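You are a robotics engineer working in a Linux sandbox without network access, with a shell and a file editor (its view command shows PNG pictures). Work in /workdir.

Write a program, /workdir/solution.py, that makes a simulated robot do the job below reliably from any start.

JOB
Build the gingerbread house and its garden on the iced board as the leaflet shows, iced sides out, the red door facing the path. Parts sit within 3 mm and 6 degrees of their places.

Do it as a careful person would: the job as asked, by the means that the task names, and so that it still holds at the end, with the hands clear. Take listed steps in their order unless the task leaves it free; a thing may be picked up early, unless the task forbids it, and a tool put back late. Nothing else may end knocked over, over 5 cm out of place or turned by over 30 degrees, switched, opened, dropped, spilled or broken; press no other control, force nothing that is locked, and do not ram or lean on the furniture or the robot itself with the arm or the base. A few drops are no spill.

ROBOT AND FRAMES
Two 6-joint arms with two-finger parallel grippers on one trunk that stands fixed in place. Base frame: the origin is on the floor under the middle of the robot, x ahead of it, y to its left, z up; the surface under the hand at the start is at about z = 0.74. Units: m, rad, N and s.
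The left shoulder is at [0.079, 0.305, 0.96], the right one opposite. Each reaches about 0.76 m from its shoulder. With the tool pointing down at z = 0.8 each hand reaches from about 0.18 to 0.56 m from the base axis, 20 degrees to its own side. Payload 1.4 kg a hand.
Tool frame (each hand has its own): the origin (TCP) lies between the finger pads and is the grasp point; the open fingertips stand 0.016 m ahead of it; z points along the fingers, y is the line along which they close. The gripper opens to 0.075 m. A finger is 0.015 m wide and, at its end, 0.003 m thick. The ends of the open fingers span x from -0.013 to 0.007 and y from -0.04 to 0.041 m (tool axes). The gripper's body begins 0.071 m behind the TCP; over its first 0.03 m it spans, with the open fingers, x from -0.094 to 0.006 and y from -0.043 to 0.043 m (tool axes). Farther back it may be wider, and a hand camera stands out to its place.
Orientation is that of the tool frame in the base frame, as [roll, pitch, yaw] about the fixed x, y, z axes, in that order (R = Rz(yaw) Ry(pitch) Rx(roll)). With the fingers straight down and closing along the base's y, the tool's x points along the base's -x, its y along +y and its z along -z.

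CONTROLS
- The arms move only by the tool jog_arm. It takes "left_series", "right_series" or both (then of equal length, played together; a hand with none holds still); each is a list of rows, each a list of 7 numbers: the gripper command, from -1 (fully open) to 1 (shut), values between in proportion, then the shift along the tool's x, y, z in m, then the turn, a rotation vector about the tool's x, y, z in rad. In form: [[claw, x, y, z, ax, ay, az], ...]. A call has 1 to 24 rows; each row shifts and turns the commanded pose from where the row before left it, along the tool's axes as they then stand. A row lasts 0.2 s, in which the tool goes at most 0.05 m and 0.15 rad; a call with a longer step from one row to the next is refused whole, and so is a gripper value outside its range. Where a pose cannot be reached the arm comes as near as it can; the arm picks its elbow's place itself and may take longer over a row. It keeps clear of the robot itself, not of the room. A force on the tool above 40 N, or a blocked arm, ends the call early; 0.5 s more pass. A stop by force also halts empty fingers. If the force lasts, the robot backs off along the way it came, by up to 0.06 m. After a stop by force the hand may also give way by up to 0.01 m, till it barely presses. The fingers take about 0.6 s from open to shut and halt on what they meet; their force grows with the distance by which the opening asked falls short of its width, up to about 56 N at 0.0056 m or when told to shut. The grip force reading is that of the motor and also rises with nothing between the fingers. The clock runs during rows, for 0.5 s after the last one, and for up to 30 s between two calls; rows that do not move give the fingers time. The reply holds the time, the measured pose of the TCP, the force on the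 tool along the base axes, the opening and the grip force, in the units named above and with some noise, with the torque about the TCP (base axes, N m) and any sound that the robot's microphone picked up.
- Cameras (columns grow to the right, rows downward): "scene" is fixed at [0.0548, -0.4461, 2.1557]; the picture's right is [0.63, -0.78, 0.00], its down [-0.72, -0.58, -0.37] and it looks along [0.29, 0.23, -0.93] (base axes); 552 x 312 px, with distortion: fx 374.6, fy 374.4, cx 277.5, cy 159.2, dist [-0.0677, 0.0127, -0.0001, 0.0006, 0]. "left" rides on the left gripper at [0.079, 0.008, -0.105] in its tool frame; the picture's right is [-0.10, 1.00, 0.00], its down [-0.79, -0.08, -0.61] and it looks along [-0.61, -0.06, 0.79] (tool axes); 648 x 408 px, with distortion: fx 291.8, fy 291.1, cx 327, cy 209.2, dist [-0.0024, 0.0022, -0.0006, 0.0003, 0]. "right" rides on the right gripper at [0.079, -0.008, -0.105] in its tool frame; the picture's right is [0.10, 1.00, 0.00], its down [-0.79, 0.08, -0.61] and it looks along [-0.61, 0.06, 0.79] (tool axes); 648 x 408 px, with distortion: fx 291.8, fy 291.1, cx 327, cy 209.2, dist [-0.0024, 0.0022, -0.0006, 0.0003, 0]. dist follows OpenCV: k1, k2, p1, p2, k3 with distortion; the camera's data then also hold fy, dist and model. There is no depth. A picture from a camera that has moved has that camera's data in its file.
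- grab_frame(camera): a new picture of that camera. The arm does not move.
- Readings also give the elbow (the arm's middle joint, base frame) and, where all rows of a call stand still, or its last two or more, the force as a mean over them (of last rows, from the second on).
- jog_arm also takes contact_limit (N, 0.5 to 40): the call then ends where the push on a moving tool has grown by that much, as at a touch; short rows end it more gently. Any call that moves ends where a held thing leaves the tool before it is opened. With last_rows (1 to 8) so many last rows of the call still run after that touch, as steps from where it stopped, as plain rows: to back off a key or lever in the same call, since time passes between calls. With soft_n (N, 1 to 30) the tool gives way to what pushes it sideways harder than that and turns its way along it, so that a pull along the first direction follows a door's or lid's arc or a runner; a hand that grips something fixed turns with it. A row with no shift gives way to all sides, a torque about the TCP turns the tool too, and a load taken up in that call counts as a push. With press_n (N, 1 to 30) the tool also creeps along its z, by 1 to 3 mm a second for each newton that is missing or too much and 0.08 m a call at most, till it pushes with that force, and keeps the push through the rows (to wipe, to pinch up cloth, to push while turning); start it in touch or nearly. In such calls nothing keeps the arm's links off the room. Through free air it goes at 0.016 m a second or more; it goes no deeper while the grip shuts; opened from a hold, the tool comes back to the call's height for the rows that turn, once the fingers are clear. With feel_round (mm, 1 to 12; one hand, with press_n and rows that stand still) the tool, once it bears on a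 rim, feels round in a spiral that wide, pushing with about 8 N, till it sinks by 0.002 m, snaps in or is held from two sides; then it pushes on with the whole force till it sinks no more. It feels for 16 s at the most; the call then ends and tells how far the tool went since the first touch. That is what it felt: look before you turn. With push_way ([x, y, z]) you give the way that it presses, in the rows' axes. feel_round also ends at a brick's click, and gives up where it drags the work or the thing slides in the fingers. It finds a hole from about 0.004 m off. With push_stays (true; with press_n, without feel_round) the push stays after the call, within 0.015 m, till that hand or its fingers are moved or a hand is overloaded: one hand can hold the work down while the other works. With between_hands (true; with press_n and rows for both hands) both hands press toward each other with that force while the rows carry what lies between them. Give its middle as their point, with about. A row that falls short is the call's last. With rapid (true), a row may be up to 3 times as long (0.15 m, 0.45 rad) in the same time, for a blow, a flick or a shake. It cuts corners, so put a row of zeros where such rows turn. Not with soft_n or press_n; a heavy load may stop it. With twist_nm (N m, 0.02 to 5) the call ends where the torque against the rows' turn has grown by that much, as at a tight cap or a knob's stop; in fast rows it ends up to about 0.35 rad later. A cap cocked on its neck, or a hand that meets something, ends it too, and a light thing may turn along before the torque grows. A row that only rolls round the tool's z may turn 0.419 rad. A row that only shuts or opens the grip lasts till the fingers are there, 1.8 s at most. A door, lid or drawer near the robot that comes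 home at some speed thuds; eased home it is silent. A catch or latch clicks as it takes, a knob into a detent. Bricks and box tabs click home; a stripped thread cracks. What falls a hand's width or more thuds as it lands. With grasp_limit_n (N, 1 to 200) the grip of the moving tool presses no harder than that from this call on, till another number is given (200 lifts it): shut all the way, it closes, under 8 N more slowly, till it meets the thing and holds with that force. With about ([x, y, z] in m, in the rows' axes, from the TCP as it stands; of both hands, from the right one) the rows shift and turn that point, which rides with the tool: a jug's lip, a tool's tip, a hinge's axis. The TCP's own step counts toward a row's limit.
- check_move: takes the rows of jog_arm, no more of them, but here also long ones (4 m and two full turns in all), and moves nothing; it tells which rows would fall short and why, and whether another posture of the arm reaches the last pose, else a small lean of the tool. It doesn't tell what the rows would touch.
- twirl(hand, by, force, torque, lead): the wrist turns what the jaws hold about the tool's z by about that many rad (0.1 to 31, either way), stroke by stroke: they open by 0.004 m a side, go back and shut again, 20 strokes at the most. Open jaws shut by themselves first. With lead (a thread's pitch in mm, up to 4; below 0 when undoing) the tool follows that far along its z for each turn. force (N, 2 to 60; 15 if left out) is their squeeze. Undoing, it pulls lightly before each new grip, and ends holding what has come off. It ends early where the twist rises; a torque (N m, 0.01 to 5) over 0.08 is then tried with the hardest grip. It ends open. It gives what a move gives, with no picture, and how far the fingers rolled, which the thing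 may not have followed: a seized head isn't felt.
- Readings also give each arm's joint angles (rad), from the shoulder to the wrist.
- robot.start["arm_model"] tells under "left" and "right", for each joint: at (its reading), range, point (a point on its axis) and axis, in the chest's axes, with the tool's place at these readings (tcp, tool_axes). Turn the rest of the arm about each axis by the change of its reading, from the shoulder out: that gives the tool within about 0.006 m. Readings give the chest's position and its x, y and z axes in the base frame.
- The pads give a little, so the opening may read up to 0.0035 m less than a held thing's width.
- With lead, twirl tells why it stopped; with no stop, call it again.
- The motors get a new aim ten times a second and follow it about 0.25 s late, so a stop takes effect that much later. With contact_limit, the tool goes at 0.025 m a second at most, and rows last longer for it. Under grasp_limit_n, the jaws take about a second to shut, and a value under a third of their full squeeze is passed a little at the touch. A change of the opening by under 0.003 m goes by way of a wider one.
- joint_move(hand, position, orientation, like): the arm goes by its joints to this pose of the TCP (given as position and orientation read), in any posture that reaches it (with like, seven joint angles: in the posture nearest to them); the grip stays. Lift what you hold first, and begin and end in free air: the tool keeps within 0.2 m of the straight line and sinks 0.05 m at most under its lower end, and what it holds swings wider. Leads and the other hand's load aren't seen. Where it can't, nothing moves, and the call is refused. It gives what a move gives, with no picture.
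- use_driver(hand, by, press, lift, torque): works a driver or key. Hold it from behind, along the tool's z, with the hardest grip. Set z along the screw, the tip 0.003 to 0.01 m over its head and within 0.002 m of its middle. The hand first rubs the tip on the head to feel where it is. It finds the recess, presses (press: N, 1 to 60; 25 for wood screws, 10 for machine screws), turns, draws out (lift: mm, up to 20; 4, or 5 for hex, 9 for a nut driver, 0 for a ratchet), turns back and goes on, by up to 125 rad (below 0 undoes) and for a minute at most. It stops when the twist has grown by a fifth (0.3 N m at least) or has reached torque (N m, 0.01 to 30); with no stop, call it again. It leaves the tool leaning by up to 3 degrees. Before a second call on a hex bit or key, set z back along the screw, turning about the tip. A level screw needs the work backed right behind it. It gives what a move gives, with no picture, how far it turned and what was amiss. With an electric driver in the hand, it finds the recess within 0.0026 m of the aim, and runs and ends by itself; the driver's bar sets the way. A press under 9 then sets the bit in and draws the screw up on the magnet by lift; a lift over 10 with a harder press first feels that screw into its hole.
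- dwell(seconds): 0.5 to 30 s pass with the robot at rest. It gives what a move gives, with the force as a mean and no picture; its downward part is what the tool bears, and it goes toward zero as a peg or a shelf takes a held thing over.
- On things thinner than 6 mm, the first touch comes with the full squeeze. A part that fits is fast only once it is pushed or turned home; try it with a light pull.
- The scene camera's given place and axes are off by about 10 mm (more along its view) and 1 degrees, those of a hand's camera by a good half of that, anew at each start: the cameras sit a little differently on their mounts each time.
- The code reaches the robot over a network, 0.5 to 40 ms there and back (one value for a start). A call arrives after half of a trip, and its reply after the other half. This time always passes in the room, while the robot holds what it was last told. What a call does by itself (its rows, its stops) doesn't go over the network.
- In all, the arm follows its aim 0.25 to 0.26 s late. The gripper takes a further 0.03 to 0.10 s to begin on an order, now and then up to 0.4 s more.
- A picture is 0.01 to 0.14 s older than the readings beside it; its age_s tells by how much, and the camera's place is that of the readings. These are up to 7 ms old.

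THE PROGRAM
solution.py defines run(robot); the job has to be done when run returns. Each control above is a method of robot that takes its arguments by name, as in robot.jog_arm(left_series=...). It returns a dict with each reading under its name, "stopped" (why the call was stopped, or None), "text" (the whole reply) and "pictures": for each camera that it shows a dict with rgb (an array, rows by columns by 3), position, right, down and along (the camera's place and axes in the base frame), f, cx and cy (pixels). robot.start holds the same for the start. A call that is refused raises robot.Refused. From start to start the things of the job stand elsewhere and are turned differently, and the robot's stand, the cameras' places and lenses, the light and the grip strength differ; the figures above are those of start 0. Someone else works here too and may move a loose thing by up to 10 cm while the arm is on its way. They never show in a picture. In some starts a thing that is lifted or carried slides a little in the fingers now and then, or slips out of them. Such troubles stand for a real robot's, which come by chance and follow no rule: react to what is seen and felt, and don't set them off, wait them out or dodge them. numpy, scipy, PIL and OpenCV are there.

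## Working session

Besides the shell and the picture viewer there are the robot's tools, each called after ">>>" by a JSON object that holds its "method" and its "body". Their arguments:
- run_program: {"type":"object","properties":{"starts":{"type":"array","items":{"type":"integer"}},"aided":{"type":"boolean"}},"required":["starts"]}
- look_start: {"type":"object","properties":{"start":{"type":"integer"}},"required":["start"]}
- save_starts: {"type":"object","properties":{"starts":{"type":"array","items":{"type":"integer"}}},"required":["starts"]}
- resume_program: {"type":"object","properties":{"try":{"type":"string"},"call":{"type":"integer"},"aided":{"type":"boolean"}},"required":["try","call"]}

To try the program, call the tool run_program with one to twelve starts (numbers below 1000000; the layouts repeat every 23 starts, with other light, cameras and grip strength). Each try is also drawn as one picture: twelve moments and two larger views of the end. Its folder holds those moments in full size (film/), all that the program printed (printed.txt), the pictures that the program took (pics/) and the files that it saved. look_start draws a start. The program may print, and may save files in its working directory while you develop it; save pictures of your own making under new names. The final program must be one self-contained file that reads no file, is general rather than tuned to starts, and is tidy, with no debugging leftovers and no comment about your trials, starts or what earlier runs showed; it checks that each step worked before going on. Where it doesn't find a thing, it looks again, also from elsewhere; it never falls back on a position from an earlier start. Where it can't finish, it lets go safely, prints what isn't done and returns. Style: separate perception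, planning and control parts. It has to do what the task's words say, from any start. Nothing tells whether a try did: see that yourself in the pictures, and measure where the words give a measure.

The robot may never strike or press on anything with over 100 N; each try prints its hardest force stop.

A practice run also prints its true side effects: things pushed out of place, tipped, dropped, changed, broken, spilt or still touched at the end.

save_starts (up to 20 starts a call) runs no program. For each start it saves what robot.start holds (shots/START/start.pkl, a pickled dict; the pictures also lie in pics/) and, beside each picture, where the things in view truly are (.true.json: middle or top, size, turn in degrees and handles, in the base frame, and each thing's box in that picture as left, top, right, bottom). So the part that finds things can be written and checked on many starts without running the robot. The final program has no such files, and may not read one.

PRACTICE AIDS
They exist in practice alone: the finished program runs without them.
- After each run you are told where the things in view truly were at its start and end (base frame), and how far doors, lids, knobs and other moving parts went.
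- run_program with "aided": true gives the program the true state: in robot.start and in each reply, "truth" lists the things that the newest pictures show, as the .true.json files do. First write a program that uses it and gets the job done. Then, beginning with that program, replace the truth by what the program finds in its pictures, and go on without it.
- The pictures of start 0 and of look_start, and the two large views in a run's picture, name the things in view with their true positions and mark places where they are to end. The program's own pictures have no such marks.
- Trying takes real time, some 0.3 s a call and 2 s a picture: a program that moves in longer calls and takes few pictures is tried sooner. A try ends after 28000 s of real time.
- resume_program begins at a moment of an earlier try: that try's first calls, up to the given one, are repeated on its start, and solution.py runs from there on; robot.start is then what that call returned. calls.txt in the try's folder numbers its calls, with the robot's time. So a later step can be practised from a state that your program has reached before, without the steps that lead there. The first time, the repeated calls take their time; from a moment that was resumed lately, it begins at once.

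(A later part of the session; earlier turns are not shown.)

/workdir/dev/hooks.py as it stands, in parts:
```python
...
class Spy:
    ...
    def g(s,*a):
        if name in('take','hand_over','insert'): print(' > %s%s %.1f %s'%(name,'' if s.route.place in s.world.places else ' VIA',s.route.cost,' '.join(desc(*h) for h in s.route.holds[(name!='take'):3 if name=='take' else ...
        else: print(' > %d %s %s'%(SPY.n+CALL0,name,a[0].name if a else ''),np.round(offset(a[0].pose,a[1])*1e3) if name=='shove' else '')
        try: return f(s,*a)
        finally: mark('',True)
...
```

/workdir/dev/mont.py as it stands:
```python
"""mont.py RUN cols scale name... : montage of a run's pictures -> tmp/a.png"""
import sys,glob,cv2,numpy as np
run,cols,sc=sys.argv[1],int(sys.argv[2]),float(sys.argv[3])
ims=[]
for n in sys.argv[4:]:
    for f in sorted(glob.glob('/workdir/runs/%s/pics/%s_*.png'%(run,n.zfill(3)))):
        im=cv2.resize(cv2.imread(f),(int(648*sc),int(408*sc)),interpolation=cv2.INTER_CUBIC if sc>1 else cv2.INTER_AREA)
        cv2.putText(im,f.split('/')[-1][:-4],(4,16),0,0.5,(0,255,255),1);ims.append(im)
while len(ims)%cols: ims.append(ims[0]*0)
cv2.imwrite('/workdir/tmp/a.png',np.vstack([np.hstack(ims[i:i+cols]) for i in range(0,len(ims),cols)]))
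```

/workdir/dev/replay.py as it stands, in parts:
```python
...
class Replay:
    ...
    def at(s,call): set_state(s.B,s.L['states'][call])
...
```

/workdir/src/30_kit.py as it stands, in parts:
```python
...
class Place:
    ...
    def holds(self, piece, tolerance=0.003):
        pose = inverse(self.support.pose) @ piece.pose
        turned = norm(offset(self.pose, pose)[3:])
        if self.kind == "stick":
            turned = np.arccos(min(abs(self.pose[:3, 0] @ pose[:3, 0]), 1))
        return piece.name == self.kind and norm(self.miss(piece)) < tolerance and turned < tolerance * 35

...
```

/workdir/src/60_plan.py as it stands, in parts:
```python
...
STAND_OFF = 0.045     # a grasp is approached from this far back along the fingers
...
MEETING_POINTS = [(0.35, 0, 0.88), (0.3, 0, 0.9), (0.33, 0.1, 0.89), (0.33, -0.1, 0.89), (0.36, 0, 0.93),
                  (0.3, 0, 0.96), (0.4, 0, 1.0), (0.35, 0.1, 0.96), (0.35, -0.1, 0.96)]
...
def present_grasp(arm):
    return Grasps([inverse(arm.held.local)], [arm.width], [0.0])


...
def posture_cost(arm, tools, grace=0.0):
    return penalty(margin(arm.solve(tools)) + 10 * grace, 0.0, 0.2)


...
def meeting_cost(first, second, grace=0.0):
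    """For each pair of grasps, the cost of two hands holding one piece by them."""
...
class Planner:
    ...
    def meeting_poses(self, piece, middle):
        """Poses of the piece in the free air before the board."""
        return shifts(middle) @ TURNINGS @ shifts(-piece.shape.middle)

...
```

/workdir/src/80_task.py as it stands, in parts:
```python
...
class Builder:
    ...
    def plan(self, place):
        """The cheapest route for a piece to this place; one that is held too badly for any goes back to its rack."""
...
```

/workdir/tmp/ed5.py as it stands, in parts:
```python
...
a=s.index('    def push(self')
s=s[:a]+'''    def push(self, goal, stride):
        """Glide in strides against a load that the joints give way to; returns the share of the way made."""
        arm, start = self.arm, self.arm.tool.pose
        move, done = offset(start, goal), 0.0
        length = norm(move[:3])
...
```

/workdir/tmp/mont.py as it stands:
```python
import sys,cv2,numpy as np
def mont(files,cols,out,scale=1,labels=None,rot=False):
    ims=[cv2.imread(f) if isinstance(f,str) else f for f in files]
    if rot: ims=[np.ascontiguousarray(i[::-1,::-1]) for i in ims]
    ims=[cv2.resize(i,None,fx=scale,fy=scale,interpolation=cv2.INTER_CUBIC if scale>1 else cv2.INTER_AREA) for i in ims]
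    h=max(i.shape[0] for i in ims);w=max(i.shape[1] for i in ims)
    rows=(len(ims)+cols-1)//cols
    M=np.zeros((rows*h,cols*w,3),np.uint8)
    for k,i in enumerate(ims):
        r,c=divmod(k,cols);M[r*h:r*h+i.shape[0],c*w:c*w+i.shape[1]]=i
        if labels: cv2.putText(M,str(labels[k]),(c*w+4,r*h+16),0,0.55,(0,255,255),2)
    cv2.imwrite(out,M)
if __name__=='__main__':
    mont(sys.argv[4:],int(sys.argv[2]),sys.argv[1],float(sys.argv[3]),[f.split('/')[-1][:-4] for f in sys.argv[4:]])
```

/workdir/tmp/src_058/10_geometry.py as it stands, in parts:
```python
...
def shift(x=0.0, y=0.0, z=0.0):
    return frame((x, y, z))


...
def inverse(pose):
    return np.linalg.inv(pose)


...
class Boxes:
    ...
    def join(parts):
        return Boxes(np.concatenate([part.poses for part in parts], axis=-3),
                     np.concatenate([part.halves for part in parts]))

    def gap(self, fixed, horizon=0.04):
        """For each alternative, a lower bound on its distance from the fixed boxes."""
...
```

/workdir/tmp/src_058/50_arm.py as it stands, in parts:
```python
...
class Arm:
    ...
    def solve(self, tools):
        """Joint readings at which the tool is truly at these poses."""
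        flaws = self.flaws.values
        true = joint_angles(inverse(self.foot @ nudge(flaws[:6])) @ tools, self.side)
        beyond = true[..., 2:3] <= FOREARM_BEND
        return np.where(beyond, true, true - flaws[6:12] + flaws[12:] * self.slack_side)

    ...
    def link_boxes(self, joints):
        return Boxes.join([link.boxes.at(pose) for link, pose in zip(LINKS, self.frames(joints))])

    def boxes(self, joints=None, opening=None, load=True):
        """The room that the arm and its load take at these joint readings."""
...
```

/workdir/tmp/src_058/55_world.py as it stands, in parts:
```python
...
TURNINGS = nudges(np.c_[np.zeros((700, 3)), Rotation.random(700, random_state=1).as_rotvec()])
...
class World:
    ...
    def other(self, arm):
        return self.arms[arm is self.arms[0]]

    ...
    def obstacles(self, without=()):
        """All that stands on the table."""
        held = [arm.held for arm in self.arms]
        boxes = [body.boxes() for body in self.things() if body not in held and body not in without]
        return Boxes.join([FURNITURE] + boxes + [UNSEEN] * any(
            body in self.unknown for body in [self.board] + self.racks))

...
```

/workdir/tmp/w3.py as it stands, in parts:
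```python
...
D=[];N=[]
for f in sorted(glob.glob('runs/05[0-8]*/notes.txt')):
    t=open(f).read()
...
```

```bash
cd /workdir && python3 - <<'E'
import pickle,zlib,glob,numpy as np,re
for d in sorted(glob.glob('runs/04[0-6]*')):
    try: L=pickle.loads(zlib.decompress(open(d+'/log.pkl','rb').read()))
    except Exception as e: continue
    out=[];prev=L.get('start');lim={'left':200,'right':200}
    for i,e in enumerate(L['log']):
        n,kw,k=e
        if n=='jog_arm' and isinstance(k,dict):
            h='left' if 'left_series' in kw else 'right'
            lim[h]=kw.get('grasp_limit_n',lim[h])
            ask=(1-kw[h+'_series'][-1][0])*37.5;w0=prev[h+'_grip_width']*1e3;w=k[h+'_grip_width']*1e3
            cr='crash' in k.get('text','')
            if w0-w>1.5 and w>14 and (k[h+'_finger_force']>1 or cr):
                out.append('%s%.0f>%.1f/a%.1f/f%.0f%s'%('L%g:'%lim[h] if lim[h]<100 else '',w0,w,ask,k[h+'_finger_force'],'X' if cr else ''))
            prev=k
    if out: print(d[5:],' '.join(out)[:700])
E
```

```text
040_start11 75>66.6/a66.4/f3
041_start23 75>66.7/a66.4/f4
041_start26 74>66.7/a66.4/f3 75>66.8/a66.4/f4 74>66.9/a66.4/f3
041_start30 75>67.1/a66.4/f5
041_start34 75>66.8/a66.4/f0X
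041_start39 75>66.8/a66.4/f0X
041_start42 75>66.9/a66.4/f4 75>66.4/a66.4/f4
042_start23 L2:75>47.7/a0.0/f0X L3:75>66.6/a62.0/f4 L4:75>66.9/a62.0/f5 L5:75>66.8/a62.0/f5 L5:75>66.7/a62.0/f6 L6:75>66.7/a62.0/f5 L6:75>66.6/a62.0/f9 L7:75>66.5/a62.0/f7 L7:75>67.0/a62.0/f4 L7.9:75>66.5/a62.0/f10 L7.9:74>66.4/a62.0/f11 L9:74>66.8/a62.0/f11 L10:74>66.6/a62.0/f7 L11:75>66.3/a62.0/f15 L12:75>66.5/a62.0/f15 L14:75>66.5/a62.0/f14 L16:75>66.6/a62.0/f12 L20:74>66.4/a62.0/f17
042_start26 L2:75>67.0/a0.0/f4 L3:75>66.4/a0.0/f7 L4:75>66.7/a0.0/f4 L5:75>66.0/a0.0/f9 L5:75>66.6/a0.0/f4 L6:75>66.4/a0.0/f9 L6:75>67.0/a0.0/f4 L7:75>66.8/a0.0/f5 L7:74>66.5/a0.0/f9 L7.9:75>66.5/a0.0/f7 L7.9:75>66.5/a0.0/f7 L9:75>66.3/a0.0/f12 L10:75>66.1/a0.0/f14 L11:75>66.0/a0.0/f13 L12:75>66.5/a0.0/f14 L14:75>66.6/a0.0/f13 L16:75>66.1/a0.0/f13 L20:75>66.0/a0.0/f17 L3:75>66.7/a62.0/f7 L4:75>66.7/a62.0/f5 L5:75>66.7/a62.0/f7 L5:75>66.8/a62.0/f4 L6:75>66.5/a62.0/f9 L6:75>67.0/a62.0/f4 L7:74>66.1/a62.0/f9 L7:75>66.4/a62.0/f7 L7.9:75>66.4/a62.0/f7 L7.9:75>66.6/a62.0/f7 L9:75>66.2/a62.0/f12 L10:75>66.1/a62.0/f13 L11:75>66.1/a62.0/f14 L12:75>66.2/a62.0/f13 L14:75>65.9/a62.0/f13 L16:75>66.2/a62.0/f11 L20:75
042_start34 L2:75>66.7/a0.0/f6 L3:75>66.5/a0.0/f4 L4:75>56.2/a0.0/f0X L3:75>66.7/a62.0/f4 L4:74>62.0/a62.0/f0X
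042_start47 L2:75>66.6/a0.0/f4 L3:75>66.7/a0.0/f6 L4:75>67.1/a0.0/f2 L5:75>66.5/a0.0/f8 L5:75>66.8/a0.0/f3 L6:75>66.7/a0.0/f4 L6:74>66.3/a0.0/f4 L7:75>66.1/a0.0/f9 L7:75>66.4/a0.0/f6 L7.9:75>66.3/a0.0/f11 L7.9:75>66.2/a0.0/f10 L9:75>66.2/a0.0/f13 L10:75>66.4/a0.0/f12 L11:75>66.3/a0.0/f12 L12:75>66.5/a0.0/f9 L14:75>66.0/a0.0/f12 L16:75>66.1/a0.0/f15 L20:75>66.3/a0.0/f19 L3:75>66.3/a62.0/f6 L4:75>66.6/a62.0/f4 L5:75>66.5/a62.0/f8 L5:75>66.7/a62.0/f4 L6:75>66.4/a62.0/f7 L6:75>66.7/a62.0/f4 L7:75>66.5/a62.0/f8 L7:75>66.3/a62.0/f7 L7.9:75>66.2/a62.0/f12 L7.9:75>66.7/a62.0/f6 L9:75>66.1/a62.0/f12 L10:75>66.2/a62.0/f12 L11:75>66.3/a62.0/f12 L12:75>66.2/a62.0/f12 L14:75>66.3/a62.0/f12 L16:75>66.3/a62.0/f14 L20:
042_start50 L2:75>66.6/a0.0/f7 L3:75>66.6/a0.0/f4 L4:75>66.7/a0.0/f5 L5:75>55.7/a0.0/f0X L3:75>66.8/a62.0/f4 L4:75>66.6/a62.0/f5 L5:75>66.7/a62.0/f5 L5:75>66.4/a62.0/f6 L6:75>66.7/a62.0/f5 L6:74>66.9/a62.0/f5 L7:74>66.4/a62.0/f9 L7:75>66.6/a62.0/f7 L7.9:75>66.3/a62.0/f22 L7.9:75>66.4/a62.0/f7 L9:75>66.1/a62.0/f13 L10:75>66.2/a62.0/f13 L11:75>66.1/a62.0/f13 L12:75>66.2/a62.0/f14 L14:75>66.0/a62.0/f14 L16:75>66.4/a62.0/f10 L20:75>66.2/a62.0/f16
044_start23 L8.5:75>66.4/a65.4/f15 L8.5:75>66.3/a65.4/f13 L8.5:75>66.2/a65.4/f15
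044_start34 L8.5:75>66.5/a65.4/f10 L8.5:75>66.3/a65.4/f14 L8.5:75>66.1/a65.4/f14
044_start50 L8.5:75>66.5/a65.4/f9 L8.5:75>66.4/a65.4/f15 L8.5:75>66.2/a65.4/f14 L8.5:75>66.3/a65.4/f14 L8.5:75>66.2/a65.4/f14 L8.5:75>66.6/a65.4/f15 L8.5:75>62.6/a65.4/f0X L8.5:75>66.0/a65.4/f14 L8.5:75>66.2/a65.4/f14 L8.5:75>66.0/a65.4/f14 L8.5:75>66.6/a65.4/f15 L8.5:75>66.3/a65.4/f15 L8.5:75>66.2/a65.4/f14 L8.5:75>66.2/a65.4/f14 L8.5:75>66.4/a65.4/f14 L8.5:75>66.4/a65.4/f14 L8.5:75>66.1/a65.4/f22 L8.5:75>66.1/a65.4/f22 L8.5:75>66.5/a65.4/f14 L8.5:75>66.1/a65.4/f14 L8.5:75>66.1/a65.4/f14 L8.5:75>66.1/a65.4/f14 L8.5:75>66.3/a65.4/f8 L8.5:75>66.1/a65.4/f14 L8.5:75>66.1/a65.4/f14 L8.5:75>66.0/a65.4/f14 L8.5:75>66.5/a65.4/f15 L8.5:75>66.2/a65.4/f22 L8.5:75>66.2/a65.4/f20 L8.5:75>66.5/a65.4/f22 L8.5:75>65.9
045_start23 75>67.1/a67.3/f1 75>66.9/a67.3/f1 75>67.0/a67.0/f2 75>67.4/a67.0/f1 75>67.4/a66.7/f1 75>67.1/a67.0/f1 75>67.0/a66.7/f2 75>66.9/a66.7/f2 75>67.2/a66.7/f2
045_start26 75>67.1/a67.3/f1 75>67.1/a67.0/f1 75>67.0/a67.3/f1 75>67.2/a67.0/f1 75>67.0/a66.7/f1
045_start34 75>66.9/a67.3/f1 75>66.9/a67.3/f1 75>67.2/a67.3/f1 75>67.2/a67.0/f1 75>67.2/a66.7/f1 75>67.2/a66.7/f1 75>67.2/a67.3/f1 75>67.3/a67.0/f1 75>67.2/a66.7/f1 75>67.1/a66.7/f1 75>67.1/a66.7/f1
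045_start39 75>67.0/a67.3/f1 75>67.2/a67.3/f1 75>67.3/a66.7/f1 75>66.6/a66.7/f0X
045_start47 75>67.3/a67.3/f2 75>67.1/a67.3/f1 75>67.1/a66.7/f1 75>67.1/a66.7/f1 75>67.1/a66.7/f1
045_start50 75>67.0/a67.3/f1 75>67.1/a67.0/f1 75>66.8/a67.0/f1 75>67.1/a67.0/f2
046_start23 74>67.0/a66.5/f2 73>67.0/a66.5/f3 73>67.0/a66.5/f3 73>66.8/a66.5/f0X 73>66.3/a66.5/f1 73>66.7/a66.5/f2 73>66.8/a66.5/f4 73>66.6/a66.5/f0X 72>60.0/a59.7/f4 73>60.1/a59.4/f0X
046_start34 73>66.9/a66.5/f3 73>56.8/a66.5/f0X 73>66.3/a66.5/f0X 73>59.6/a59.4/f5 72>59.4/a58.4/f16 73>59.6/a59.7/f2 73>59.9/a59.4/f5 73>59.8/a58.4/f17 73>59.9/a59.7/f2 73>59.7/a59.4/f6 73>59.7/a58.4/f16 73>59.8/a59.7/f2 73>59.7/a59.4/f6 73>59.6/a58.4/f16 73>60.0/a59.7/f2 73>59.8/a59.4/f6 73>59.4/a58.4/f18 73>59.9/a59.7/f2 73>59.7/a59.4/f5 73>59.7/a58.4/f17 73>59.9/a59.7/f2 73>59.8/a59.4/f5 73>59.8/a58.4/f16 72>59.9/a59.7/f2 73>59.5/a59.4/f5 73>59.6/a58.4/f17 73>59.9/a59.7/f1 73>59.8/a59.4/f5 73>59.4/a58.4/f17 72>59.9/a59.7/f2 73>59.9/a59.4/f5 73>59.6/a58.4/f16 73>59.5/a59.7/f2 73>59.6/a59.4/f6 73>59.9/a58.4/f16 73>59.9/a59.7/f2 73>60.0/a59.4/f6 73>59.8/a58.4/f17 73>59.9/a59.7/f2 73>59.9/a59.4/f5 73>59.
046_start39 73>66.7/a66.5/f5 73>66.6/a66.5/f0X 73>66.8/a66.5/f4 73>66.9/a66.5/f4 73>66.5/a66.5/f0X 73>60.1/a59.7/f2 73>59.9/a59.4/f5 73>59.5/a58.4/f11 73>59.8/a59.7/f1 73>60.1/a59.4/f5 73>59.6/a58.4/f12 73>60.3/a59.7/f1 73>59.6/a59.4/f5 73>59.3/a58.4/f11 74>60.0/a59.7/f2 73>59.8/a59.4/f5 73>59.7/a58.4/f16 74>60.0/a59.7/f2 73>59.9/a59.4/f4 73>59.6/a58.4/f21 73>60.1/a59.7/f2 73>59.8/a59.4/f5 73>59.6/a58.4/f15 72>59.9/a59.7/f2 73>59.9/a59.4/f5 73>59.6/a58.4/f11 73>59.8/a59.7/f1 73>60.2/a59.4/f4 73>59.5/a58.4/f14 73>59.9/a59.7/f3 73>60.0/a59.4/f5 73>58.7/a58.4/f0X
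046_start50 73>66.9/a66.5/f3 73>66.6/a66.5/f3 73>66.7/a66.5/f4 73>66.3/a66.5/f13 73>66.9/a66.5/f4 73>66.9/a66.5/f3 73>66.7/a66.5/f4 73>66.9/a66.5/f4 73>66.8/a66.5/f3 73>66.6/a66.5/f4 73>67.1/a66.5/f4 73>67.1/a66.5/f3 73>66.5/a66.1/f5 73>66.6/a66.1/f6 73>66.7/a66.1/f5 73>66.7/a66.1/f6 73>56.1/a66.1/f0X 73>65.9/a66.5/f4X 73>60.2/a59.7/f1 73>59.6/a59.4/f5 73>59.4/a58.4/f15 72>60.0/a59.7/f3 73>59.8/a59.4/f6 73>59.6/a58.4/f10 73>60.0/a59.7/f2 73>60.0/a59.4/f5 73>59.8/a58.4/f16 73>60.1/a59.7/f2 73>59.8/a59.4/f5 73>59.4/a58.4/f16 73>59.7/a59.7/f2 73>59.8/a59.4/f5 73>59.6/a58.4/f16 72>60.2/a59.7/f2 73>60.0/a59.4/f5 73>59.4/a58.4/f16 73>60.1/a59.7/f2 73>59.7/a59.4/f5 73>59.9/a58.4/f11 73>60.0/a59.7/f2 73>59.8/a5
```

```bash
cd /workdir && for d in runs/057_start* runs/059_start*; do grep -H -E "DROP|FOUND|RESULT|Trying" $d/notes.txt 2>/dev/null | grep -A12 -E "DROP.*gable" | sed 's/runs\///; s/\/notes.txt//' | awk '/DROP.*gable/{p=1} p{print} /RESULT/{p=0}' | cut -c1-130; done; sed -n 1,60p runs/059_start14/notes.txt | cut -c1-200 | head -40
```

```text
057_start0:DROP call 192 window gable from [ 0.47 -0.02  0.88]
057_start0:Trying again: a piece has slipped out of the fingers.
057_start0:FOUND call 198 window gable at [0.54 0.05 0.76] ny 0.97 on board stray
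057_start10:DROP call 89 door gable from [0.56 0.37 0.86]
057_start10:RESULT door gable ok calls 118 mishaps 0
057_start10:DROP call 241 window gable from [0.56 0.23 0.83]
057_start11:DROP call 249 door gable from [ 0.31 -0.06  0.98]
057_start11:Trying again: a piece has slipped out of the fingers.
057_start11:FOUND call 255 door gable at [ 0.27 -0.13  0.8 ] ny 0.00 on None stray
057_start4:DROP call 57 door gable from [0.5  0.3  0.96]
057_start4:Trying again: a piece has slipped out of the fingers.
057_start4:FOUND call 65 door gable at [0.47 0.34 0.79] ny 0.49 on None stray
057_start4:RESULT door gable ok calls 93 mishaps 1
057_start5:DROP call 34 door gable from [0.48 0.13 0.92]
057_start5:Trying again: a piece has slipped out of the fingers.
057_start5:RESULT door gable CRASH calls 23 mishaps 1
057_start5:DROP call 146 window gable from [0.53 0.26 0.94]
057_start5:Trying again: a piece has slipped out of the fingers.
057_start5:FOUND call 152 window gable at [0.56 0.26 0.81] ny -0.53 on panel rack stray
057_start5:Trying again: the left hand does not see the window gable.
057_start5:FOUND call 164 window gable at [0.56 0.26 0.81] ny -0.53 on panel rack stray
057_start5:RESULT window gable ok calls 93 mishaps 2
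057_start6:DROP call 272 door gable from [0.5  0.01 0.86]
057_start6:Trying again: the door gable cannot be made out in the fingers.
057_start6:Trying again: the door gable cannot be made out in the fingers.
057_start6:Trying again: the door gable cannot be made out in the fingers.
057_start6:Trying again: the door gable cannot be made out in the fingers.
057_start6:Trying again: the door gable cannot be made out in the fingers.
057_start6:RESULT door gable FAILED calls 63 mishaps 5
057_start7:DROP call 73 window gable from [0.56 0.18 0.85]
057_start7:Trying again: a piece has slipped out of the fingers.
057_start7:FOUND call 78 window gable at [0.5  0.14 0.77] ny -1.00 on board stray
057_start7:RESULT window gable ok calls 108 mishaps 1
057_start8:DROP call 102 door gable from [ 0.49 -0.    0.87]
057_start8:Trying again: the door gable cannot be made out in the fingers.
057_start8:Trying again: the door gable cannot be made out in the fingers.
057_start8:Trying again: the door gable cannot be made out in the fingers.
057_start8:Trying again: the door gable cannot be made out in the fingers.
057_start8:Trying again: the door gable cannot be made out in the fingers.
057_start8:RESULT door gable FAILED calls 37 mishaps 5
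057_start8:DROP call 213 window gable from [0.49 0.32 0.9 ]
057_start8:Trying again: a piece has slipped out of the fingers.
057_start8:FOUND call 218 window gable at [0.56 0.33 0.76] ny -0.98 on panel rack stray
057_start9:DROP call 97 door gable from [0.48 0.41 0.95]
057_start9:Trying again: a piece has slipped out of the fingers.
057_start9:FOUND call 102 door gable at [0.44 0.4  0.8 ] ny 0.70 on panel rack stray
057_start9:RESULT door gable ok calls 89 mishaps 1
059_start13:DROP call 60 door gable from [ 0.49 -0.05  0.86]
059_start13:RESULT door gable ok calls 35 mishaps 0
059_start13:DROP call 176 window gable from [0.49 0.3  0.91]
059_start13:Trying again: a piece has slipped out of the fingers.
059_start13:FOUND call 188 window gable at [0.48 0.26 0.81] ny 0.66 on panel rack stray
059_start13:Trying again: the left hand does not get round the window gable.
059_start13:FOUND call 210 window gable at [0.48 0.27 0.81] ny 0.65 on panel rack stray
059_start13:RESULT window gable ok calls 131 mishaps 2
059_start16:DROP call 182 door gable from [0.35 0.   0.84]
059_start16:Trying again: a piece has slipped out of the fingers.
059_start16:FOUND call 196 door gable at [ 0.37 -0.06  0.75] ny 1.00 on None stray
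059_start16:Trying again: a piece has slipped out of the fingers.
059_start16:FOUND call 228 door gable at [ 0.34 -0.05  0.74] ny 1.00 on None stray
059_start16:Trying again: the left arm was stopped: stopped in row 2 (left hand): the force on the tool passed its limit at 40 N (
059_start16:RESULT door gable CRASH calls 103 mishaps 3
059_start20:DROP call 50 window gable from [ 0.33 -0.08  0.86]
059_start20:Trying again: a piece has slipped out of the fingers.
059_start20:FOUND call 64 window gable at [ 0.27 -0.1   0.75] ny -1.00 on None stray
059_start20:Trying again: the window gable cannot be made out in the fingers.
059_start20:Trying again: the window gable cannot be made out in the fingers.
059_start20:Trying again: the window gable cannot be made out in the fingers.
059_start20:Trying again: a piece has slipped out of the fingers.
059_start20:RESULT window gable FAILED calls 88 mishaps 5
059_start22:DROP call 171 door gable from [ 0.5  -0.08  0.86]
059_start22:RESULT door gable ok calls 36 mishaps 0
059_start22:DROP call 275 window gable from [0.31 0.05 1.01]
059_start22:Trying again: the window gable cannot be made out in the fingers.
059_start22:RESULT window gable CRASH calls 36 mishaps 1
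059_start23:DROP call 398 door gable from [ 0.42 -0.17  0.91]
059_start23:Trying again: a piece has slipped out of the fingers.
059_start23:RESULT door gable CRASH calls 75 mishaps 1
 > 0 locate board 
 > 2 locate garden rack 
 > 5 locate board 
 > 7 locate panel rack 
 > take 0.4 r(w8 5,60 z+5+0-9 y+0+10+0 c0.3)
 > insert 0.1 
  !! call 26 heard: thud

DROP call 27 cane from [ 0.37 -0.39  0.9 ]
Trying again: a piece has slipped out of the fingers.
 > 27 search cane 
   REVIEW    fit14 N 30r: board 482/1.00 | 
   REVIEW    fit16 N 32r: board 249/1.00 | 
 > 32 inspect  
   REVIEW    fit63 N 34l: board 950/0.90 | left hand 1.3/5
   REVIEW    fit64 N 37r: board 716/0.98 | right hand 0.9/2
   misses 
FOUND call 38 cane at [ 0.38 -0.41  0.76] ny -1.00 on garden rack stray
 > take 11.8 r(w8 -0,20 z+0+9+5 y-10+0+0 c5.4) l(w8 7,60 z-5+0-9 y+0-10+0 c0.3)
 > hand_over 6.4 l(w8 7,60 z-5+0-9 y+0-10+0 c0.3)
Trying again: the hands cannot meet.
 > hand_over 8.4 l(w8 7,60 z-5+0-9 y+0-10+0 c2.3)
Trying again: the hands cannot meet.
 > hand_over 10.4 l(w8 7,60 z-5+0-9 y+0-10+0 c4.3)
Trying again: the hands cannot meet.
 > hand_over 12.4 l(w8 7,60 z-5+0-9 y+0-10+0 c6.3)
Trying again: the hands cannot meet.
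RESULT cane FAILED calls 43 mishaps 5
 > take 0.5 r(w7 16,44 z-5+0-9 y+0-10+0 c0.3)
 > insert 0.2 

DROP call 77 wall from [0.34 0.19 0.87]
Trying again: a piece has slipped out of the fingers.
 > 77 search wall 
   REVIEW    fit72 N 81l: board 346/1.00 | 
   REVIEW    fit74 N 83l: board 612/1.00 | 
 > 83 inspect  
   REVIEW    fit105 N 85l: board 940/0.90 | 
   REVIEW    fit106 N 89r: board 748/0.98 | 
   misses 
```

```bash
cd /workdir && cat dev/lib.py; sed -n 1,60p dev/hooks.py | cut -c1-200; cat > tmp/w1.py <<'E'
exec(open('/workdir/dev/replay.py').read())
R=Replay('059_start14');print(sorted(R.L['states'])[:40])
E
python3 tmp/w1.py
```

```text
import glob as _g,pickle,json,time,sys
import os
if os.path.exists("/workdir/tmp/a.png"): os.remove("/workdir/tmp/a.png")
for _f in sorted(_g.glob('/workdir/src/*.py')): exec(compile(open(_f).read(),_f,'exec'))
np.set_printoptions(precision=3,suppress=True,linewidth=170)
sys.path.insert(0,'/workdir/tmp')
from mont import mont
def overlay(e,s=2):
    v=e.view;I=cv2.resize(np.clip(v.photo,0,255).astype(np.uint8)[:,:,::-1],None,fx=s,fy=s,interpolation=cv2.INTER_CUBIC)
    for p,o in zip(e.pixels,e.found() if len(e.pixels) else []):
        q=(p+.5)*s*e.shrink-.5
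        cv2.circle(I,(int(q[0]*8),int(q[1]*8)),int(3*s),(0,255,0) if o else (255,0,255),-1,cv2.LINE_AA,3)
    return np.ascontiguousarray(I[::-1,::-1]) if v.size[0]>600 else I
def synth(v,learn=True):
    I=np.clip(Drawing(v,1).paint(v.photo,learn),0,255).astype(np.uint8)[:,:,::-1]
    return np.ascontiguousarray(I[::-1,::-1] if v.size[0]>600 else I)
def start_of(n): return pickle.load(open(f'/workdir/shots/{n}/start.pkl','rb'))
def truth_of(n):
    T={}
    for f in _g.glob(f'/workdir/shots/{n}/pics/*.true.json'):
        for t in json.load(open(f))['things']:
            for k,m in (('iced house board','board'),('wall panel rack','panel rack'),('garden piece rack','garden rack')):
                if t['name']==k: T[m]=(t['centre'][0],t['centre'][1],t['yaw'])
    return T

# ---- development hooks (not part of the final program) ----
import pickle,time,zlib,base64,traceback
np.set_printoptions(precision=2,suppress=True,linewidth=190)
class Spy:
    def __init__(s,robot):
        s.robot=robot;s.start=robot.start;s.Refused=robot.Refused;s.n=0;s.log=[];s.truth=robot.start.get('truth');s.pics=0;s.t=0;s.limit=2700
    def __getattr__(s,name):
        f=getattr(s.robot,name)
        def call(**kw):
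            if time.time()-T0>s.limit: raise SystemError('time cap')
            s.n+=1;r=f(**kw)
            if r.get('truth'): s.truth=r['truth']
            s.t=r.get('time',s.t)
            k={a:b for a,b in r.items() if a!='pictures'}
            k['pictures']={c:{a:b for a,b in p.items() if a!='rgb'} for c,p in (r.get('pictures') or {}).items()}
            for c,p in (r.get('pictures') or {}).items(): p['call']=s.n+CALL0;p['cam']=c;s.pics+=1
            s.log.append((name,kw,k))
            if r.get('stopped'): print('  !! call',s.n+CALL0,'STOPPED',r['stopped'])
            for line in r.get('text','').split('\n'):
                if any(w in line.lower() for w in ('sound','heard','thud','click','crack','short','reach','clear')) and name!='check_move': print('  !! call',s.n+CALL0,line[:300])
            return r
        return call
CALL0=0;SPY=None;B=None;FITS=[];STATES={}
def all_bodies(W): return [W.overhead,W.board,W.leaflet]+W.racks+W.pieces+[b for a in W.arms for b in [a.tool,a.camera]+a.fingers]
def get_state(B):
    W=B.world;L=all_bodies(W);T=L+[a.flaws for a in W.arms];ix=lambda b:None if b is None else T.index(b)
    plain=lambda o:{k:copy.deepcopy(v) for k,v in vars(o).items() if isinstance(v,(np.ndarray,float,int,bool,np.floating))}
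    return dict(bodies=[(b.local.copy(),ix(b.parent)) for b in L],unknown=[ix(b) for b in W.unknown],strays=[ix(b) for b in W.strays],slots=[(ix(t),r) for t,r in W.belief.slots.items()],cov=W.belief.c
      arms=[(plain(a),a.flaws.values.copy(),ix(a.held),plain(B.drives[a])) for a in W.arms],places=[ix(p.piece) for p in W.places])
def set_state(B,S):
    W=B.world;L=all_bodies(W);T=L+[a.flaws for a in W.arms];at_=lambda i:None if i is None else T[i]
    for b,(l,p) in zip(L,S['bodies']): b.local=l.copy();b.parent=at_(p)
    W.unknown=[T[i] for i in S['unknown']];W.strays={T[i] for i in S.get('strays',[])};W.belief.slots={T[i]:r for i,r in S['slots']};W.belief.covariance=S['cov'].copy()
    for a,(p,f,h,d) in zip(W.arms,S['arms']): vars(a).update(copy.deepcopy(p));a.flaws.values=f.copy();a.held=at_(h);vars(B.drives[a]).update(copy.deepcopy(d))
    for p,i in zip(W.places,S['places']): p.piece=at_(i)
def mark(tag='',quiet=False):
    STATES[SPY.n+CALL0]=get_state(B)
    if not quiet: print('== call %d t=%.0f real=%.0f %s'%(SPY.n+CALL0,SPY.t,time.time()-T0,tag),flush=True)
_V=View.__init__
def _vi(s,picture,camera,bodies): _V(s,picture,camera,bodies);s.call=(picture.get('call',0),camera.name.split()[0])
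View.__init__=_vi
_F=Fit.__init__;STAGE={ROUGH:'R',NORMAL:'N',FINE:'F'}
def _fi(s,belief,views,wanted,stages=NORMAL):
    L=all_bodies(B.world) if B else None
    if B: S=get_state(B);S['cov']=S['cov'][np.triu_indices(len(S['cov']))].astype(np.float32)
    if B: FITS.append(dict(state=S,views=[v.call for v in views],wanted=[L.index(b) for b in wanted],stages=stages))
    _F(s,belief,views,wanted,stages)
    if not B: return
    ag=['%s %d/%.2f'%(b.name,*s.agreement([b])) for b in wanted if s.agreement([b])[0]>10]
    mv=['%s %.1f/%.0f'%(b.name,norm(p[:3])*1e3,norm(p[3:])*1e3) for b,p in zip(s.free,s.step.reshape(-1,6)) if norm(p[:3])>7e-4 or norm(p[3:])>0.012]
    LAST[0]=('   fit%d %s %s: %s | %s'%(len(FITS)-1,STAGE.get(stages,'?'),' '.join('%d%s'%(c,n[0]) for c,n in FITS[-1]['views']),', '.join(ag),', '.join(mv)))
    if VERBOSE: print(LAST[0])
Fit.__init__=_fi
LAST=[''];_M=Eyes.match
def _ma(s,*a,**k):
    r=_M(s,*a,**k)
    if not r: print('   REJECTED' if VERBOSE else 'REJ'+LAST[0])
    return r
Eyes.match=_ma
[2, 4, 7, 9, 24, 27, 38, 53, 74, 77, 90, 104, 108, 119, 134, 137, 149, 164, 167, 178, 192, 210, 215, 228, 242, 263, 272, 291, 327, 338, 351, 367, 372, 377]
```

```bash
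cd /workdir && cat > tmp/w1.py <<'E'
exec(open('/workdir/dev/replay.py').read())
R=Replay('059_start14');R.at(53);B=R.B;W=R.W;P=B.planner
giver=next(a for a in W.arms if a.held);piece=giver.held;place=next(p for p in W.places if p.kind=='cane')
r=B.plan(place);print(r.cost,[(a.name,np.round(g.poses[:3,3]*1e3),np.round(g.poses[:3,2],2),np.round(g.poses[:3,1],2)) for a,g in r.holds],r.place.name)
grasp=r.holds[1][1];taker=W.other(giver)
poses = np.concatenate([P.meeting_poses(piece, middle) for middle in MEETING_POINTS])
giving, taking = poses @ inverse(piece.local), poses @ grasp.poses
back = shift(z=-STAND_OFF)
stops = [(giver, giving), (giver, giving @ back), (taker, taking), (taker, taking @ back)]
costs = sum(posture_cost(arm, tools) for arm, tools in stops)
print(len(TURNINGS),np.isfinite(costs).reshape(len(MEETING_POINTS),-1).sum(1))
ob=W.obstacles()
res=[]
for index in np.flatnonzero(np.isfinite(costs)):
    gives, takes = giver.solve(giving[index]), taker.solve(taking[index])
    room = min(arm.boxes(arm.solve(tools[index])).gap(ob) for arm, tools in stops)
    apart = min(giver.link_boxes(gives).gap(taker.boxes(takes)),taker.link_boxes(takes).gap(giver.boxes(gives)))
    res.append((costs[index],room*1e3,apart*1e3,index//len(TURNINGS)))
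res=np.array(res);print(res[np.argsort(res[:,0])][:12]);print((np.minimum(res[:,1],res[:,2])>15).sum(),res[np.minimum(res[:,1],res[:,2])>8][:10])
print(meeting_cost(present_grasp(giver),grasp[None]))
E
time python3 tmp/w1.py; cat src/50_arm.py | sed -n 60,205p
```

```text
6.403608131775715 [('right', array([ -0., -15.,  20.]), array([0.  , 0.87, 0.5 ]), array([-1.,  0.,  0.])), ('left', array([ 7.,  0., 60.]), array([-0.5 ,  0.  , -0.87]), array([-0., -1., -0.]))] left cane
700 [1 1 1 0 1 1 0 0 0]
[[  1.161 -19.185  40.      0.   ]
 [  1.356  11.044  40.      4.   ]
 [  1.432 -30.445  40.      5.   ]
 [  1.448 -30.445  40.      1.   ]
 [  1.856   0.317  40.      2.   ]]
0 [[ 1.356 11.044 40.     4.   ]]
[[1.406]]
    return [shifts(np.multiply.outer(0.5 * opening, (0, side, 0))) for side in (1, -1)]


def finger_boxes(tools, opening):
    return Boxes.join([finger.boxes.at(tools @ local) for finger, local in zip(FINGERS, finger_frames(opening))])


def hand_boxes(tools, opening):
    return Boxes.join([PALM.boxes.at(tools), finger_boxes(tools, opening)])


def read_tool(reading, name):
    rotation = Rotation.from_euler("xyz", reading[name + "_orientation"]).as_matrix()
    return frame(reading[name + "_position"], rotation)


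def read_camera(picture):
    axes = np.array([picture["right"], picture["down"], picture["along"]], float).T
    return frame(picture["position"], orthonormal(axes))


class Flaws:
    """An arm's errors: the place of its foot, its joints' zeros and their backlash."""

    SIGMA = np.r_[[0.006] * 3, [0.02] * 3, 0.01, 0.025, 0.03, 0.04, 0.04, 0.04, [0.002] * 6]

    def __init__(self):
        self.values = np.r_[np.zeros(12), 0.002, np.zeros(5)]

    def move(self, step):
        self.values = self.values + step


class Arm:
    """One arm's readings, and the estimate of its true tool and camera."""

    BACKLASH = 0.003

    def __init__(self, name, start, belief):
        self.name, self.side, self.belief = name, SIDES[name], belief
        self.foot = shift(0.06, 0.3 * self.side, 0.96)
        read = read_tool(start, name)
        self.mount = inverse(read) @ read_camera(start["pictures"][name])
        self.joints = self.read_joints(read)
        self.slack_side = np.zeros(6)
        self.flaws = Flaws()
        self.tool = Body(name + " hand", PALM, local=read)
        self.camera = Body(name + " camera", parent=self.tool, local=self.mount)
        self.fingers = [Body(name + " finger", shape, self.tool) for shape in FINGERS]
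        self.links = [Body(name + " link", shape) for shape in LINKS]
        self.sight = View(start["pictures"][name], self.camera, [])
        self.held = None
        belief.doubt(self.flaws, Flaws.SIGMA)
        belief.doubt(self.camera, (0.004, 0.004, 0.007, 0.007, 0.007, 0.007))
        belief.doubt(self.tool, np.zeros(6))
        self.follow(read, memory=0.0)
        self.take_reading(start)

    def read_joints(self, read):
        return joint_angles(inverse(self.foot) @ read, self.side)

    def read_pose(self, joints):
        return self.foot @ link_frames(joints, self.side)[-1]

    def frames(self, joints, flaws=None):
        """True frames of the links at these joint readings."""
        flaws = self.flaws.values if flaws is None else flaws
        foot = self.foot @ nudge(flaws[:6])
        true = joints + flaws[6:12] - flaws[12:] * self.slack_side
        return [foot @ link for link in link_frames(true, self.side)]

    def solve(self, tools):
        """Joint readings at which the tool is truly at these poses."""
        flaws = self.flaws.values
        true = joint_angles(inverse(self.foot @ nudge(flaws[:6])) @ tools, self.side)
        beyond = true[..., 2:3] <= FOREARM_BEND
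        return np.where(beyond, true, true - flaws[6:12] + flaws[12:] * self.slack_side)

    def sensitivity(self):
        """The modelled tool pose, and how it changes with each flaw."""
        pose = self.frames(self.joints)[-1]
        others = [self.frames(self.joints, self.flaws.values + 1e-5 * e)[-1] for e in np.eye(18)]
        return pose, np.array([offset(pose, other) for other in others]).T / 1e-5

    def follow(self, read, memory=None):
        """Carry the estimate of the true tool over to a new reading."""
        joints = self.read_joints(read)
        change = joints - self.joints
        if memory is None:
            if np.abs(change).max() < 1e-5:
                return
            memory = np.exp(-np.abs(change).max() / 0.3)
        old_pose, old = self.sensitivity()
        self.joints = joints
        self.slack_side = np.clip(self.slack_side + change / self.BACKLASH, -1, 1)
        pose, new = self.sensitivity()
        self.tool.local = pose @ nudge(memory * offset(old_pose, self.tool.local))
        by_joint = new[:, 6:12] * np.minimum(0.5 * np.abs(change), 0.0012)
        noise = by_joint @ by_joint.T + np.diag(
            (1 - memory ** 2) * np.repeat((0.001, 0.003), 3) ** 2 + np.repeat((1e-4, 4e-4), 3) ** 2)
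        self.belief.predict(self.tool, [self.flaws, self.tool],
                            np.c_[new - memory * old, memory * np.eye(6)], noise)

    def take_reading(self, reading):
        self.follow(read_tool(reading, self.name))
        self.angles = list(reading[self.name + "_joint angles"])
        self.opening = reading[self.name + "_grip_width"]
        self.squeeze = reading[self.name + "_finger_force"]
        for finger, local in zip(self.fingers, finger_frames(self.opening)):
            finger.local = local

    def grips(self, width):
        return self.squeeze > HOLDING and self.opening > width - 0.005

    def has_dropped(self):
        return self.held is not None and not self.grips(self.width)

    def take_picture(self, picture):
        self.follow(read_camera(picture) @ inverse(self.mount))

    def bodies(self):
        for link, pose in zip(self.links, self.frames(self.joints)):
            link.local = pose
        return [self.tool] + self.fingers + self.links

    @contextlib.contextmanager
    def supposed(self, joints):
        """For a while, the arm counts as standing at these joint readings."""
        before = self.joints, self.tool.local
        self.joints, self.tool.local = joints, self.frames(joints)[-1]
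        try:
            yield
        finally:
            self.joints, self.tool.local = before

    def link_boxes(self, joints):
        return Boxes.join([link.boxes.at(pose) for link, pose in zip(LINKS, self.frames(joints))])

    def boxes(self, joints=None, opening=None, load=True):
        """The room that the arm and its load take at these joint readings."""
        joints = self.joints if joints is None else joints
        tools = self.frames(joints)[-1]
        parts = [self.link_boxes(joints), hand_boxes(tools, self.opening if opening is None else opening)]
        if load and self.held:
            parts.append(self.held.shape.boxes.at(tools @ self.held.local))
        return Boxes.join(parts)
real	0m5.683s
user	0m5.745s
sys	0m0.103s
```

```bash
cd /workdir && awk '/DROP.*fence/{p=1} p{print} /RESULT/{p=0}' runs/059_start18/notes.txt | grep -v REVIEW | cut -c1-260 | head -60; echo ------; awk '/DROP.*tall/{p=1} p{print} /RESULT/{p=0}' runs/059_start21/notes.txt | grep -v REVIEW | cut -c1-260 | head -40
```

```text
DROP call 153 fence from [0.42 0.01 0.83]
Trying again: a piece has slipped out of the fingers.
 > 153 search fence 
 > 160 inspect  
   misses left cane(-1.2 0.1 -1.2)
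FOUND call 167 fence at [0.42 0.   0.78] ny 0.02 on board stray
 > take 2.1 l(w7 -10,21 z+3+0-10 y+0+10+0 c1.5)
 > insert 0.2 
 s190(-0.6 -0.8 20.2) p191(0.4 -0.4 5.9)F4 p192(0.9 0.5 5.1)F4 s194(0.2 0.4 6.4) p196(-0.1 0.7 5.8)F6 s198(-0.3 0.2 6.3) p200(-0.2 0.8 5.4)F4 s202(-0.5 0.3 6.2) p204(0.4 0.2 5.9)F5 s206(0.2 0.2 6.2) p208(-0.3 0.6 5.6)F6 s210(-0.5 0.3 6.2) p212(-0.4 0.3 6.1)F5 
 > insert 1.2 
 s270(1.4 0.7 20.7) p271(0.5 0.1 9.0)F4 s273(0.3 -0.1 9.2) p275(0.5 0.3 9.3)F4 s277(0.2 0.2 9.2) p279(0.2 -0.0 9.0)F7 s281(0.1 -0.0 9.0) p283(0.7 0.1 7.3)F4 s285(0.3 0.3 7.2) p287(-0.3 -0.1 5.8)F5 s289(-0.0 -0.2 6.7) p291(-0.1 0.2 6.7)F4 s293(0.5 -0.4 6.9) > i
 s300(-1.7 -1.7 16.8) p301(-0.3 -0.0 7.0)F4 p302(-0.1 0.5 5.2)F7 s304(0.4 -0.0 6.1) > insert 21.3 
 > insert 118.2 
Trying again: no way to bring the left fence to its place.
 > insert 6.6 
 > insert 15.4 
 > insert 25.0 
 > insert 32.3 
 > insert 56.9 
 s326(-1.3 -4.7 12.9) > insert 94.2 
 s332(-1.9 -2.0 16.0) p333(-0.3 0.2 7.3)F5 p334(-0.6 0.1 6.6)F10 s336(-0.4 0.1 7.0) p338(0.1 0.3 7.0)F7 s340(0.2 -0.1 7.1) > insert 197.2 
 > insert 97840.4 
Trying again: no way to bring the left fence to its place.
 > insert 3.8 
 s352(-0.3 -1.2 17.4) p353(0.3 -0.2 9.9)F3 s355(0.4 -0.4 10.0) p357(1.1 1.9 12.0)F8 s359(1.2 1.8 12.1) p361(-1.6 -3.4 9.9)F5 s363(-1.1 -3.6 10.8) > insert 12.3 
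Trying again: no way to bring the left fence to its place.
RESULT fence FAILED calls 233 mishaps 5
------
DROP call 231 tall tree from [0.45 0.04 0.85]
Trying again: a piece has slipped out of the fingers.
 > 231 search tall tree 
 > 238 inspect  
   misses left wall(0.4 -1.0 -0.1) left fence(0.1 0.0 0.7)
FOUND call 245 tall tree at [0.47 0.1  0.76] ny -0.94 on board stray
 > take 6.9 l(w40 0,29 z+0+10-3 y+10+0+0 c1.5) r(w7 5,54 z-9+0-5 y+0-10+0 c0.8)
   256 pinch left 40.2 -> 39.3 mm 7.4 N
 > hand_over 5.4 r(w7 5,54 z-9+0-5 y+0-10+0 c0.8)
 > insert 0.1 
 s288(0.3 0.4 20.2) p289(-4.8 8.7 14.1)F2 s291(-4.0 7.8 14.3) p293(-2.6 5.2 14.2)F2 s295(0.8 4.2 14.7) p297(0.4 -2.3 10.5)F3 s299(1.8 -3.4 11.1) p301(-0.4 1.6 7.2)F2 p302(-2.3 1.6 5.4)F3 s304(-0.1 0.3 6.2) p306(-3.4 2.3 5.7)F3 s308(-0.6 0.8 5.9) p310(-2.2 2.1 
 > insert 0.7 
 s347(0.3 -1.3 18.0) p348(0.4 -0.1 6.9)F4 p349(1.3 -0.5 5.6)F6 s351(0.8 0.1 6.1) p353(0.7 -0.3 5.5)F9 s355(1.0 0.1 6.0) p357(0.5 0.1 6.2)F6 s359(1.0 -0.2 6.3) p361(0.9 -0.5 5.9)F6 s363(1.0 -0.2 6.1) p365(0.5 0.3 6.0)F5 s367(1.0 0.1 6.4) p369(0.8 -0.4 6.1)F6 s3
 > insert 0.9 
 s427(0.6 0.5 19.1) p428(0.6 -0.1 9.0)F5 s430(0.4 -0.0 8.9) p432(-0.0 0.3 6.4)F5 s434(0.3 -0.1 6.6) p436(-0.1 0.2 6.0)F3 s438(0.1 0.2 6.2) p440(-0.3 -0.8 4.4)F6 s442(0.2 -0.4 5.5) p444(0.0 0.4 5.8)F3 s446(0.1 0.1 6.2) p448(-0.6 -0.2 5.3)F4 s450(0.1 -0.2 5.5) >
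   misses left wall(0.2 -0.9 -0.4) left fence(-0.1 0.1 0.6)
   UNPLACED left tree    fit355 N 462r: fence 76/0.47 | fence 1.0/21
 placed463(-5.9 -1.5 3.3)
== call 463 t=818 real=1198 left tree
 > take 0.2 l(w7 -3,31 z+5+0-9 y+0+10+0 c0.1)
 > insert 0.1 
 s484(1.7 1.1 22.8) p485(0.5 0.0 9.9)F4 s487(1.1 0.3 10.4)cap
== call 488 t=854 real=1253 end; pictures 166
MISSING ['back gable', 'front gable', 'right wall', 'left roof', 'right roof', 'ridge', 'left cane', 'right cane', 'left tree', 'right tree', 'right fence'] cpu 174
```

```bash
cd /workdir && awk '/DROP.*tall/{p=1} p{print} /RESULT/{p=0}' runs/059_start17/notes.txt | grep -v REVIEW | cut -c1-220 | head -50; echo ------; awk '/DROP.*small/{p=1} p{print} /RESULT/{p=0}' runs/059_start15/notes.txt | grep -v REVIEW | cut -c1-220 | head -30; echo -----;  awk '/DROP.*roof/{p=1} p{print} /RESULT/{p=0}' runs/059_start12/notes.txt | grep -v REVIEW | cut -c1-220 | head -30
```

```text
DROP call 65 tall tree from [ 0.51 -0.02  0.84]
Trying again: a piece has slipped out of the fingers.
 > 65 search tall tree 
 > 70 inspect  
   misses 
FOUND call 79 tall tree at [0.52 0.04 0.78] ny -0.00 on board stray
 > take 6.3 r(w7 1,-4 z-3+0+10 y+0-10+0 c0.4) l(w7 -0,47 z+7+0-7 y+0+10+0 c0.4)
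 > hand_over 5.8 l(w7 -0,47 z+7+0-7 y+0+10+0 c0.4)
 > insert 0.2 
 s124(0.3 -0.7 19.2) p125(2.1 0.2 14.6)F4 s127(1.7 0.9 15.4) p129(2.5 2.2 14.4)F4 s131(2.0 3.0 15.4) p133(4.4 2.5 13.9)F4 s135(1.7 3.8 15.5) p137(3.6 -2.1 13.5)F4   SLID fit86 [   1    0    1    2 -109   -1]
 s139(-1.3 -1.8 16.0 ~0.7) > hand_over 9.3 r(w7 -1,-4 z+3+0+10 y+0+10+0 c0.2)
 > hand_over 4.8 l(w7 -0,47 z+7+0-7 y+0+10+0 c0.4)
 > insert 0.2 
 s192(0.9 0.2 21.4) p193(1.2 0.7 14.8)F4 s195(1.4 0.8 15.4) p197(3.1 -2.9 14.0)F4 s199(0.2 -2.4 15.5) p201(1.7 2.5 14.3)F3 s203(1.1 2.2 15.5) > hand_over 9.4 r(w7 -1,-4 z+3+0+10 y+0+10+0 c0.2)
 > hand_over 4.8 l(w7 -0,47 z+7+0-7 y+0+10+0 c0.4)
 > insert 0.2 
   SLID fit133 [1 1 3 6 6 1]
 s259(1.5 0.1 20.4) p260(3.3 1.1 14.2)F4 s262(2.1 1.2 15.5) p264(1.1 -1.0 14.8)F3 s266(1.2 -1.0 15.4) p268(1.1 0.4 15.1)F1 s270(1.0 0.9 15.5) > hand_over 9.4 r(w7 -1,-4 z+3+0+10 y+0+10+0 c0.2)
 > hand_over 4.8 l(w7 -0,47 z+7+0-7 y+0+10+0 c0.4)
 > insert 0.2 
   SLID fit158 [1 0 3 7 5 2]
 s321(2.4 0.2 22.3) p322(4.8 3.1 14.0)F3 s324(3.4 3.4 15.5) p326(4.3 -2.1 13.8)F4 s328(2.5 -2.5 15.5) > hand_over 9.4 r(w7 -1,-4 z+3+0+10 y+0+10+0 c0.2)
 > hand_over 4.8 l(w7 -0,47 z+7+0-7 y+0+10+0 c0.4)
 > insert 0.2 
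 s380(1.4 -0.1 22.0) p381(3.2 0.7 14.5)F4 s383(2.0 1.2 15.4) p385(2.6 -0.9 14.4)F4 s387(1.7 -1.1 15.4) > hand_over 9.4 r(w7 -1,-4 z+3+0+10 y+0+10+0 c0.2)
 > hand_over 4.8 l(w7 -0,47 z+7+0-7 y+0+10+0 c0.4)
 > insert 0.2 
 s438(0.8 -0.0 20.1) p439(2.8 1.4 14.3)F4 s441(1.1 1.3 15.4) p443(4.3 -0.3 14.7)F5   SLID fit209 [  0   0   1   0 -62   1]
 s445(2.1 -1.1 15.6) > hand_over 9.4 r(w7 -1,-4 z+3+0+10 y+0+10+0 c0.2)
 > hand_over 4.8 l(w7 -0,47 z+7+0-7 y+0+10+0 c0.4)
cap
== call 478 t=942 real=1255 end; pictures 141
MISSING ['back gable', 'front gable', 'left wall', 'right wall', 'left roof', 'right roof', 'ridge', 'left cane', 'right cane', 'left tree', 'right tree', 'left fence', 'right fence'] cpu 137
------
DROP call 477 small tree from [ 0.46 -0.24  0.86]
Trying again: a piece has slipped out of the fingers.
 > 477 search small tree 
 > 482 inspect  
   misses left wall(0.7 2.7 0.2) left cane(-1.1 -0.0 -0.9) left tree(0.7 -0.2 -0.3) left fence(0.4 0.2 0.6)
FOUND call 488 small tree at [ 0.46 -0.24  0.77] ny -0.00 on garden rack stray
 > take 0.4 r(w7 3,31 z-3+0-10 y+0+10+0 c0.2)
 > insert 0.2 
cap
== call 503 t=974 real=1254 end; pictures 138
MISSING ['back gable', 'front gable', 'right wall', 'left roof', 'right roof', 'ridge', 'right cane', 'right tree', 'right fence'] cpu 193
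-----
DROP call 415 roof from [0.39 0.14 0.87]
Trying again: a piece has slipped out of the fingers.
 > 415 search roof 
 > 421 inspect  
   misses left wall(-0.4 2.7 -0.0) left cane(-0.8 0.0 -0.8) left tree(0.5 0.1 -0.7) left fence(0.3 0.3 0.7)
FOUND call 428 roof at [0.42 0.11 0.77] ny -1.00 on board stray
Trying again: no way to bring the left roof to its place.
 > 428 search roof 
 > 432 inspect  
cap
== call 432 t=905 real=1316 end; pictures 112
MISSING ['back gable', 'front gable', 'left wall', 'right wall', 'left roof', 'right roof', 'ridge', 'right cane', 'right tree', 'right fence'] cpu 230
```

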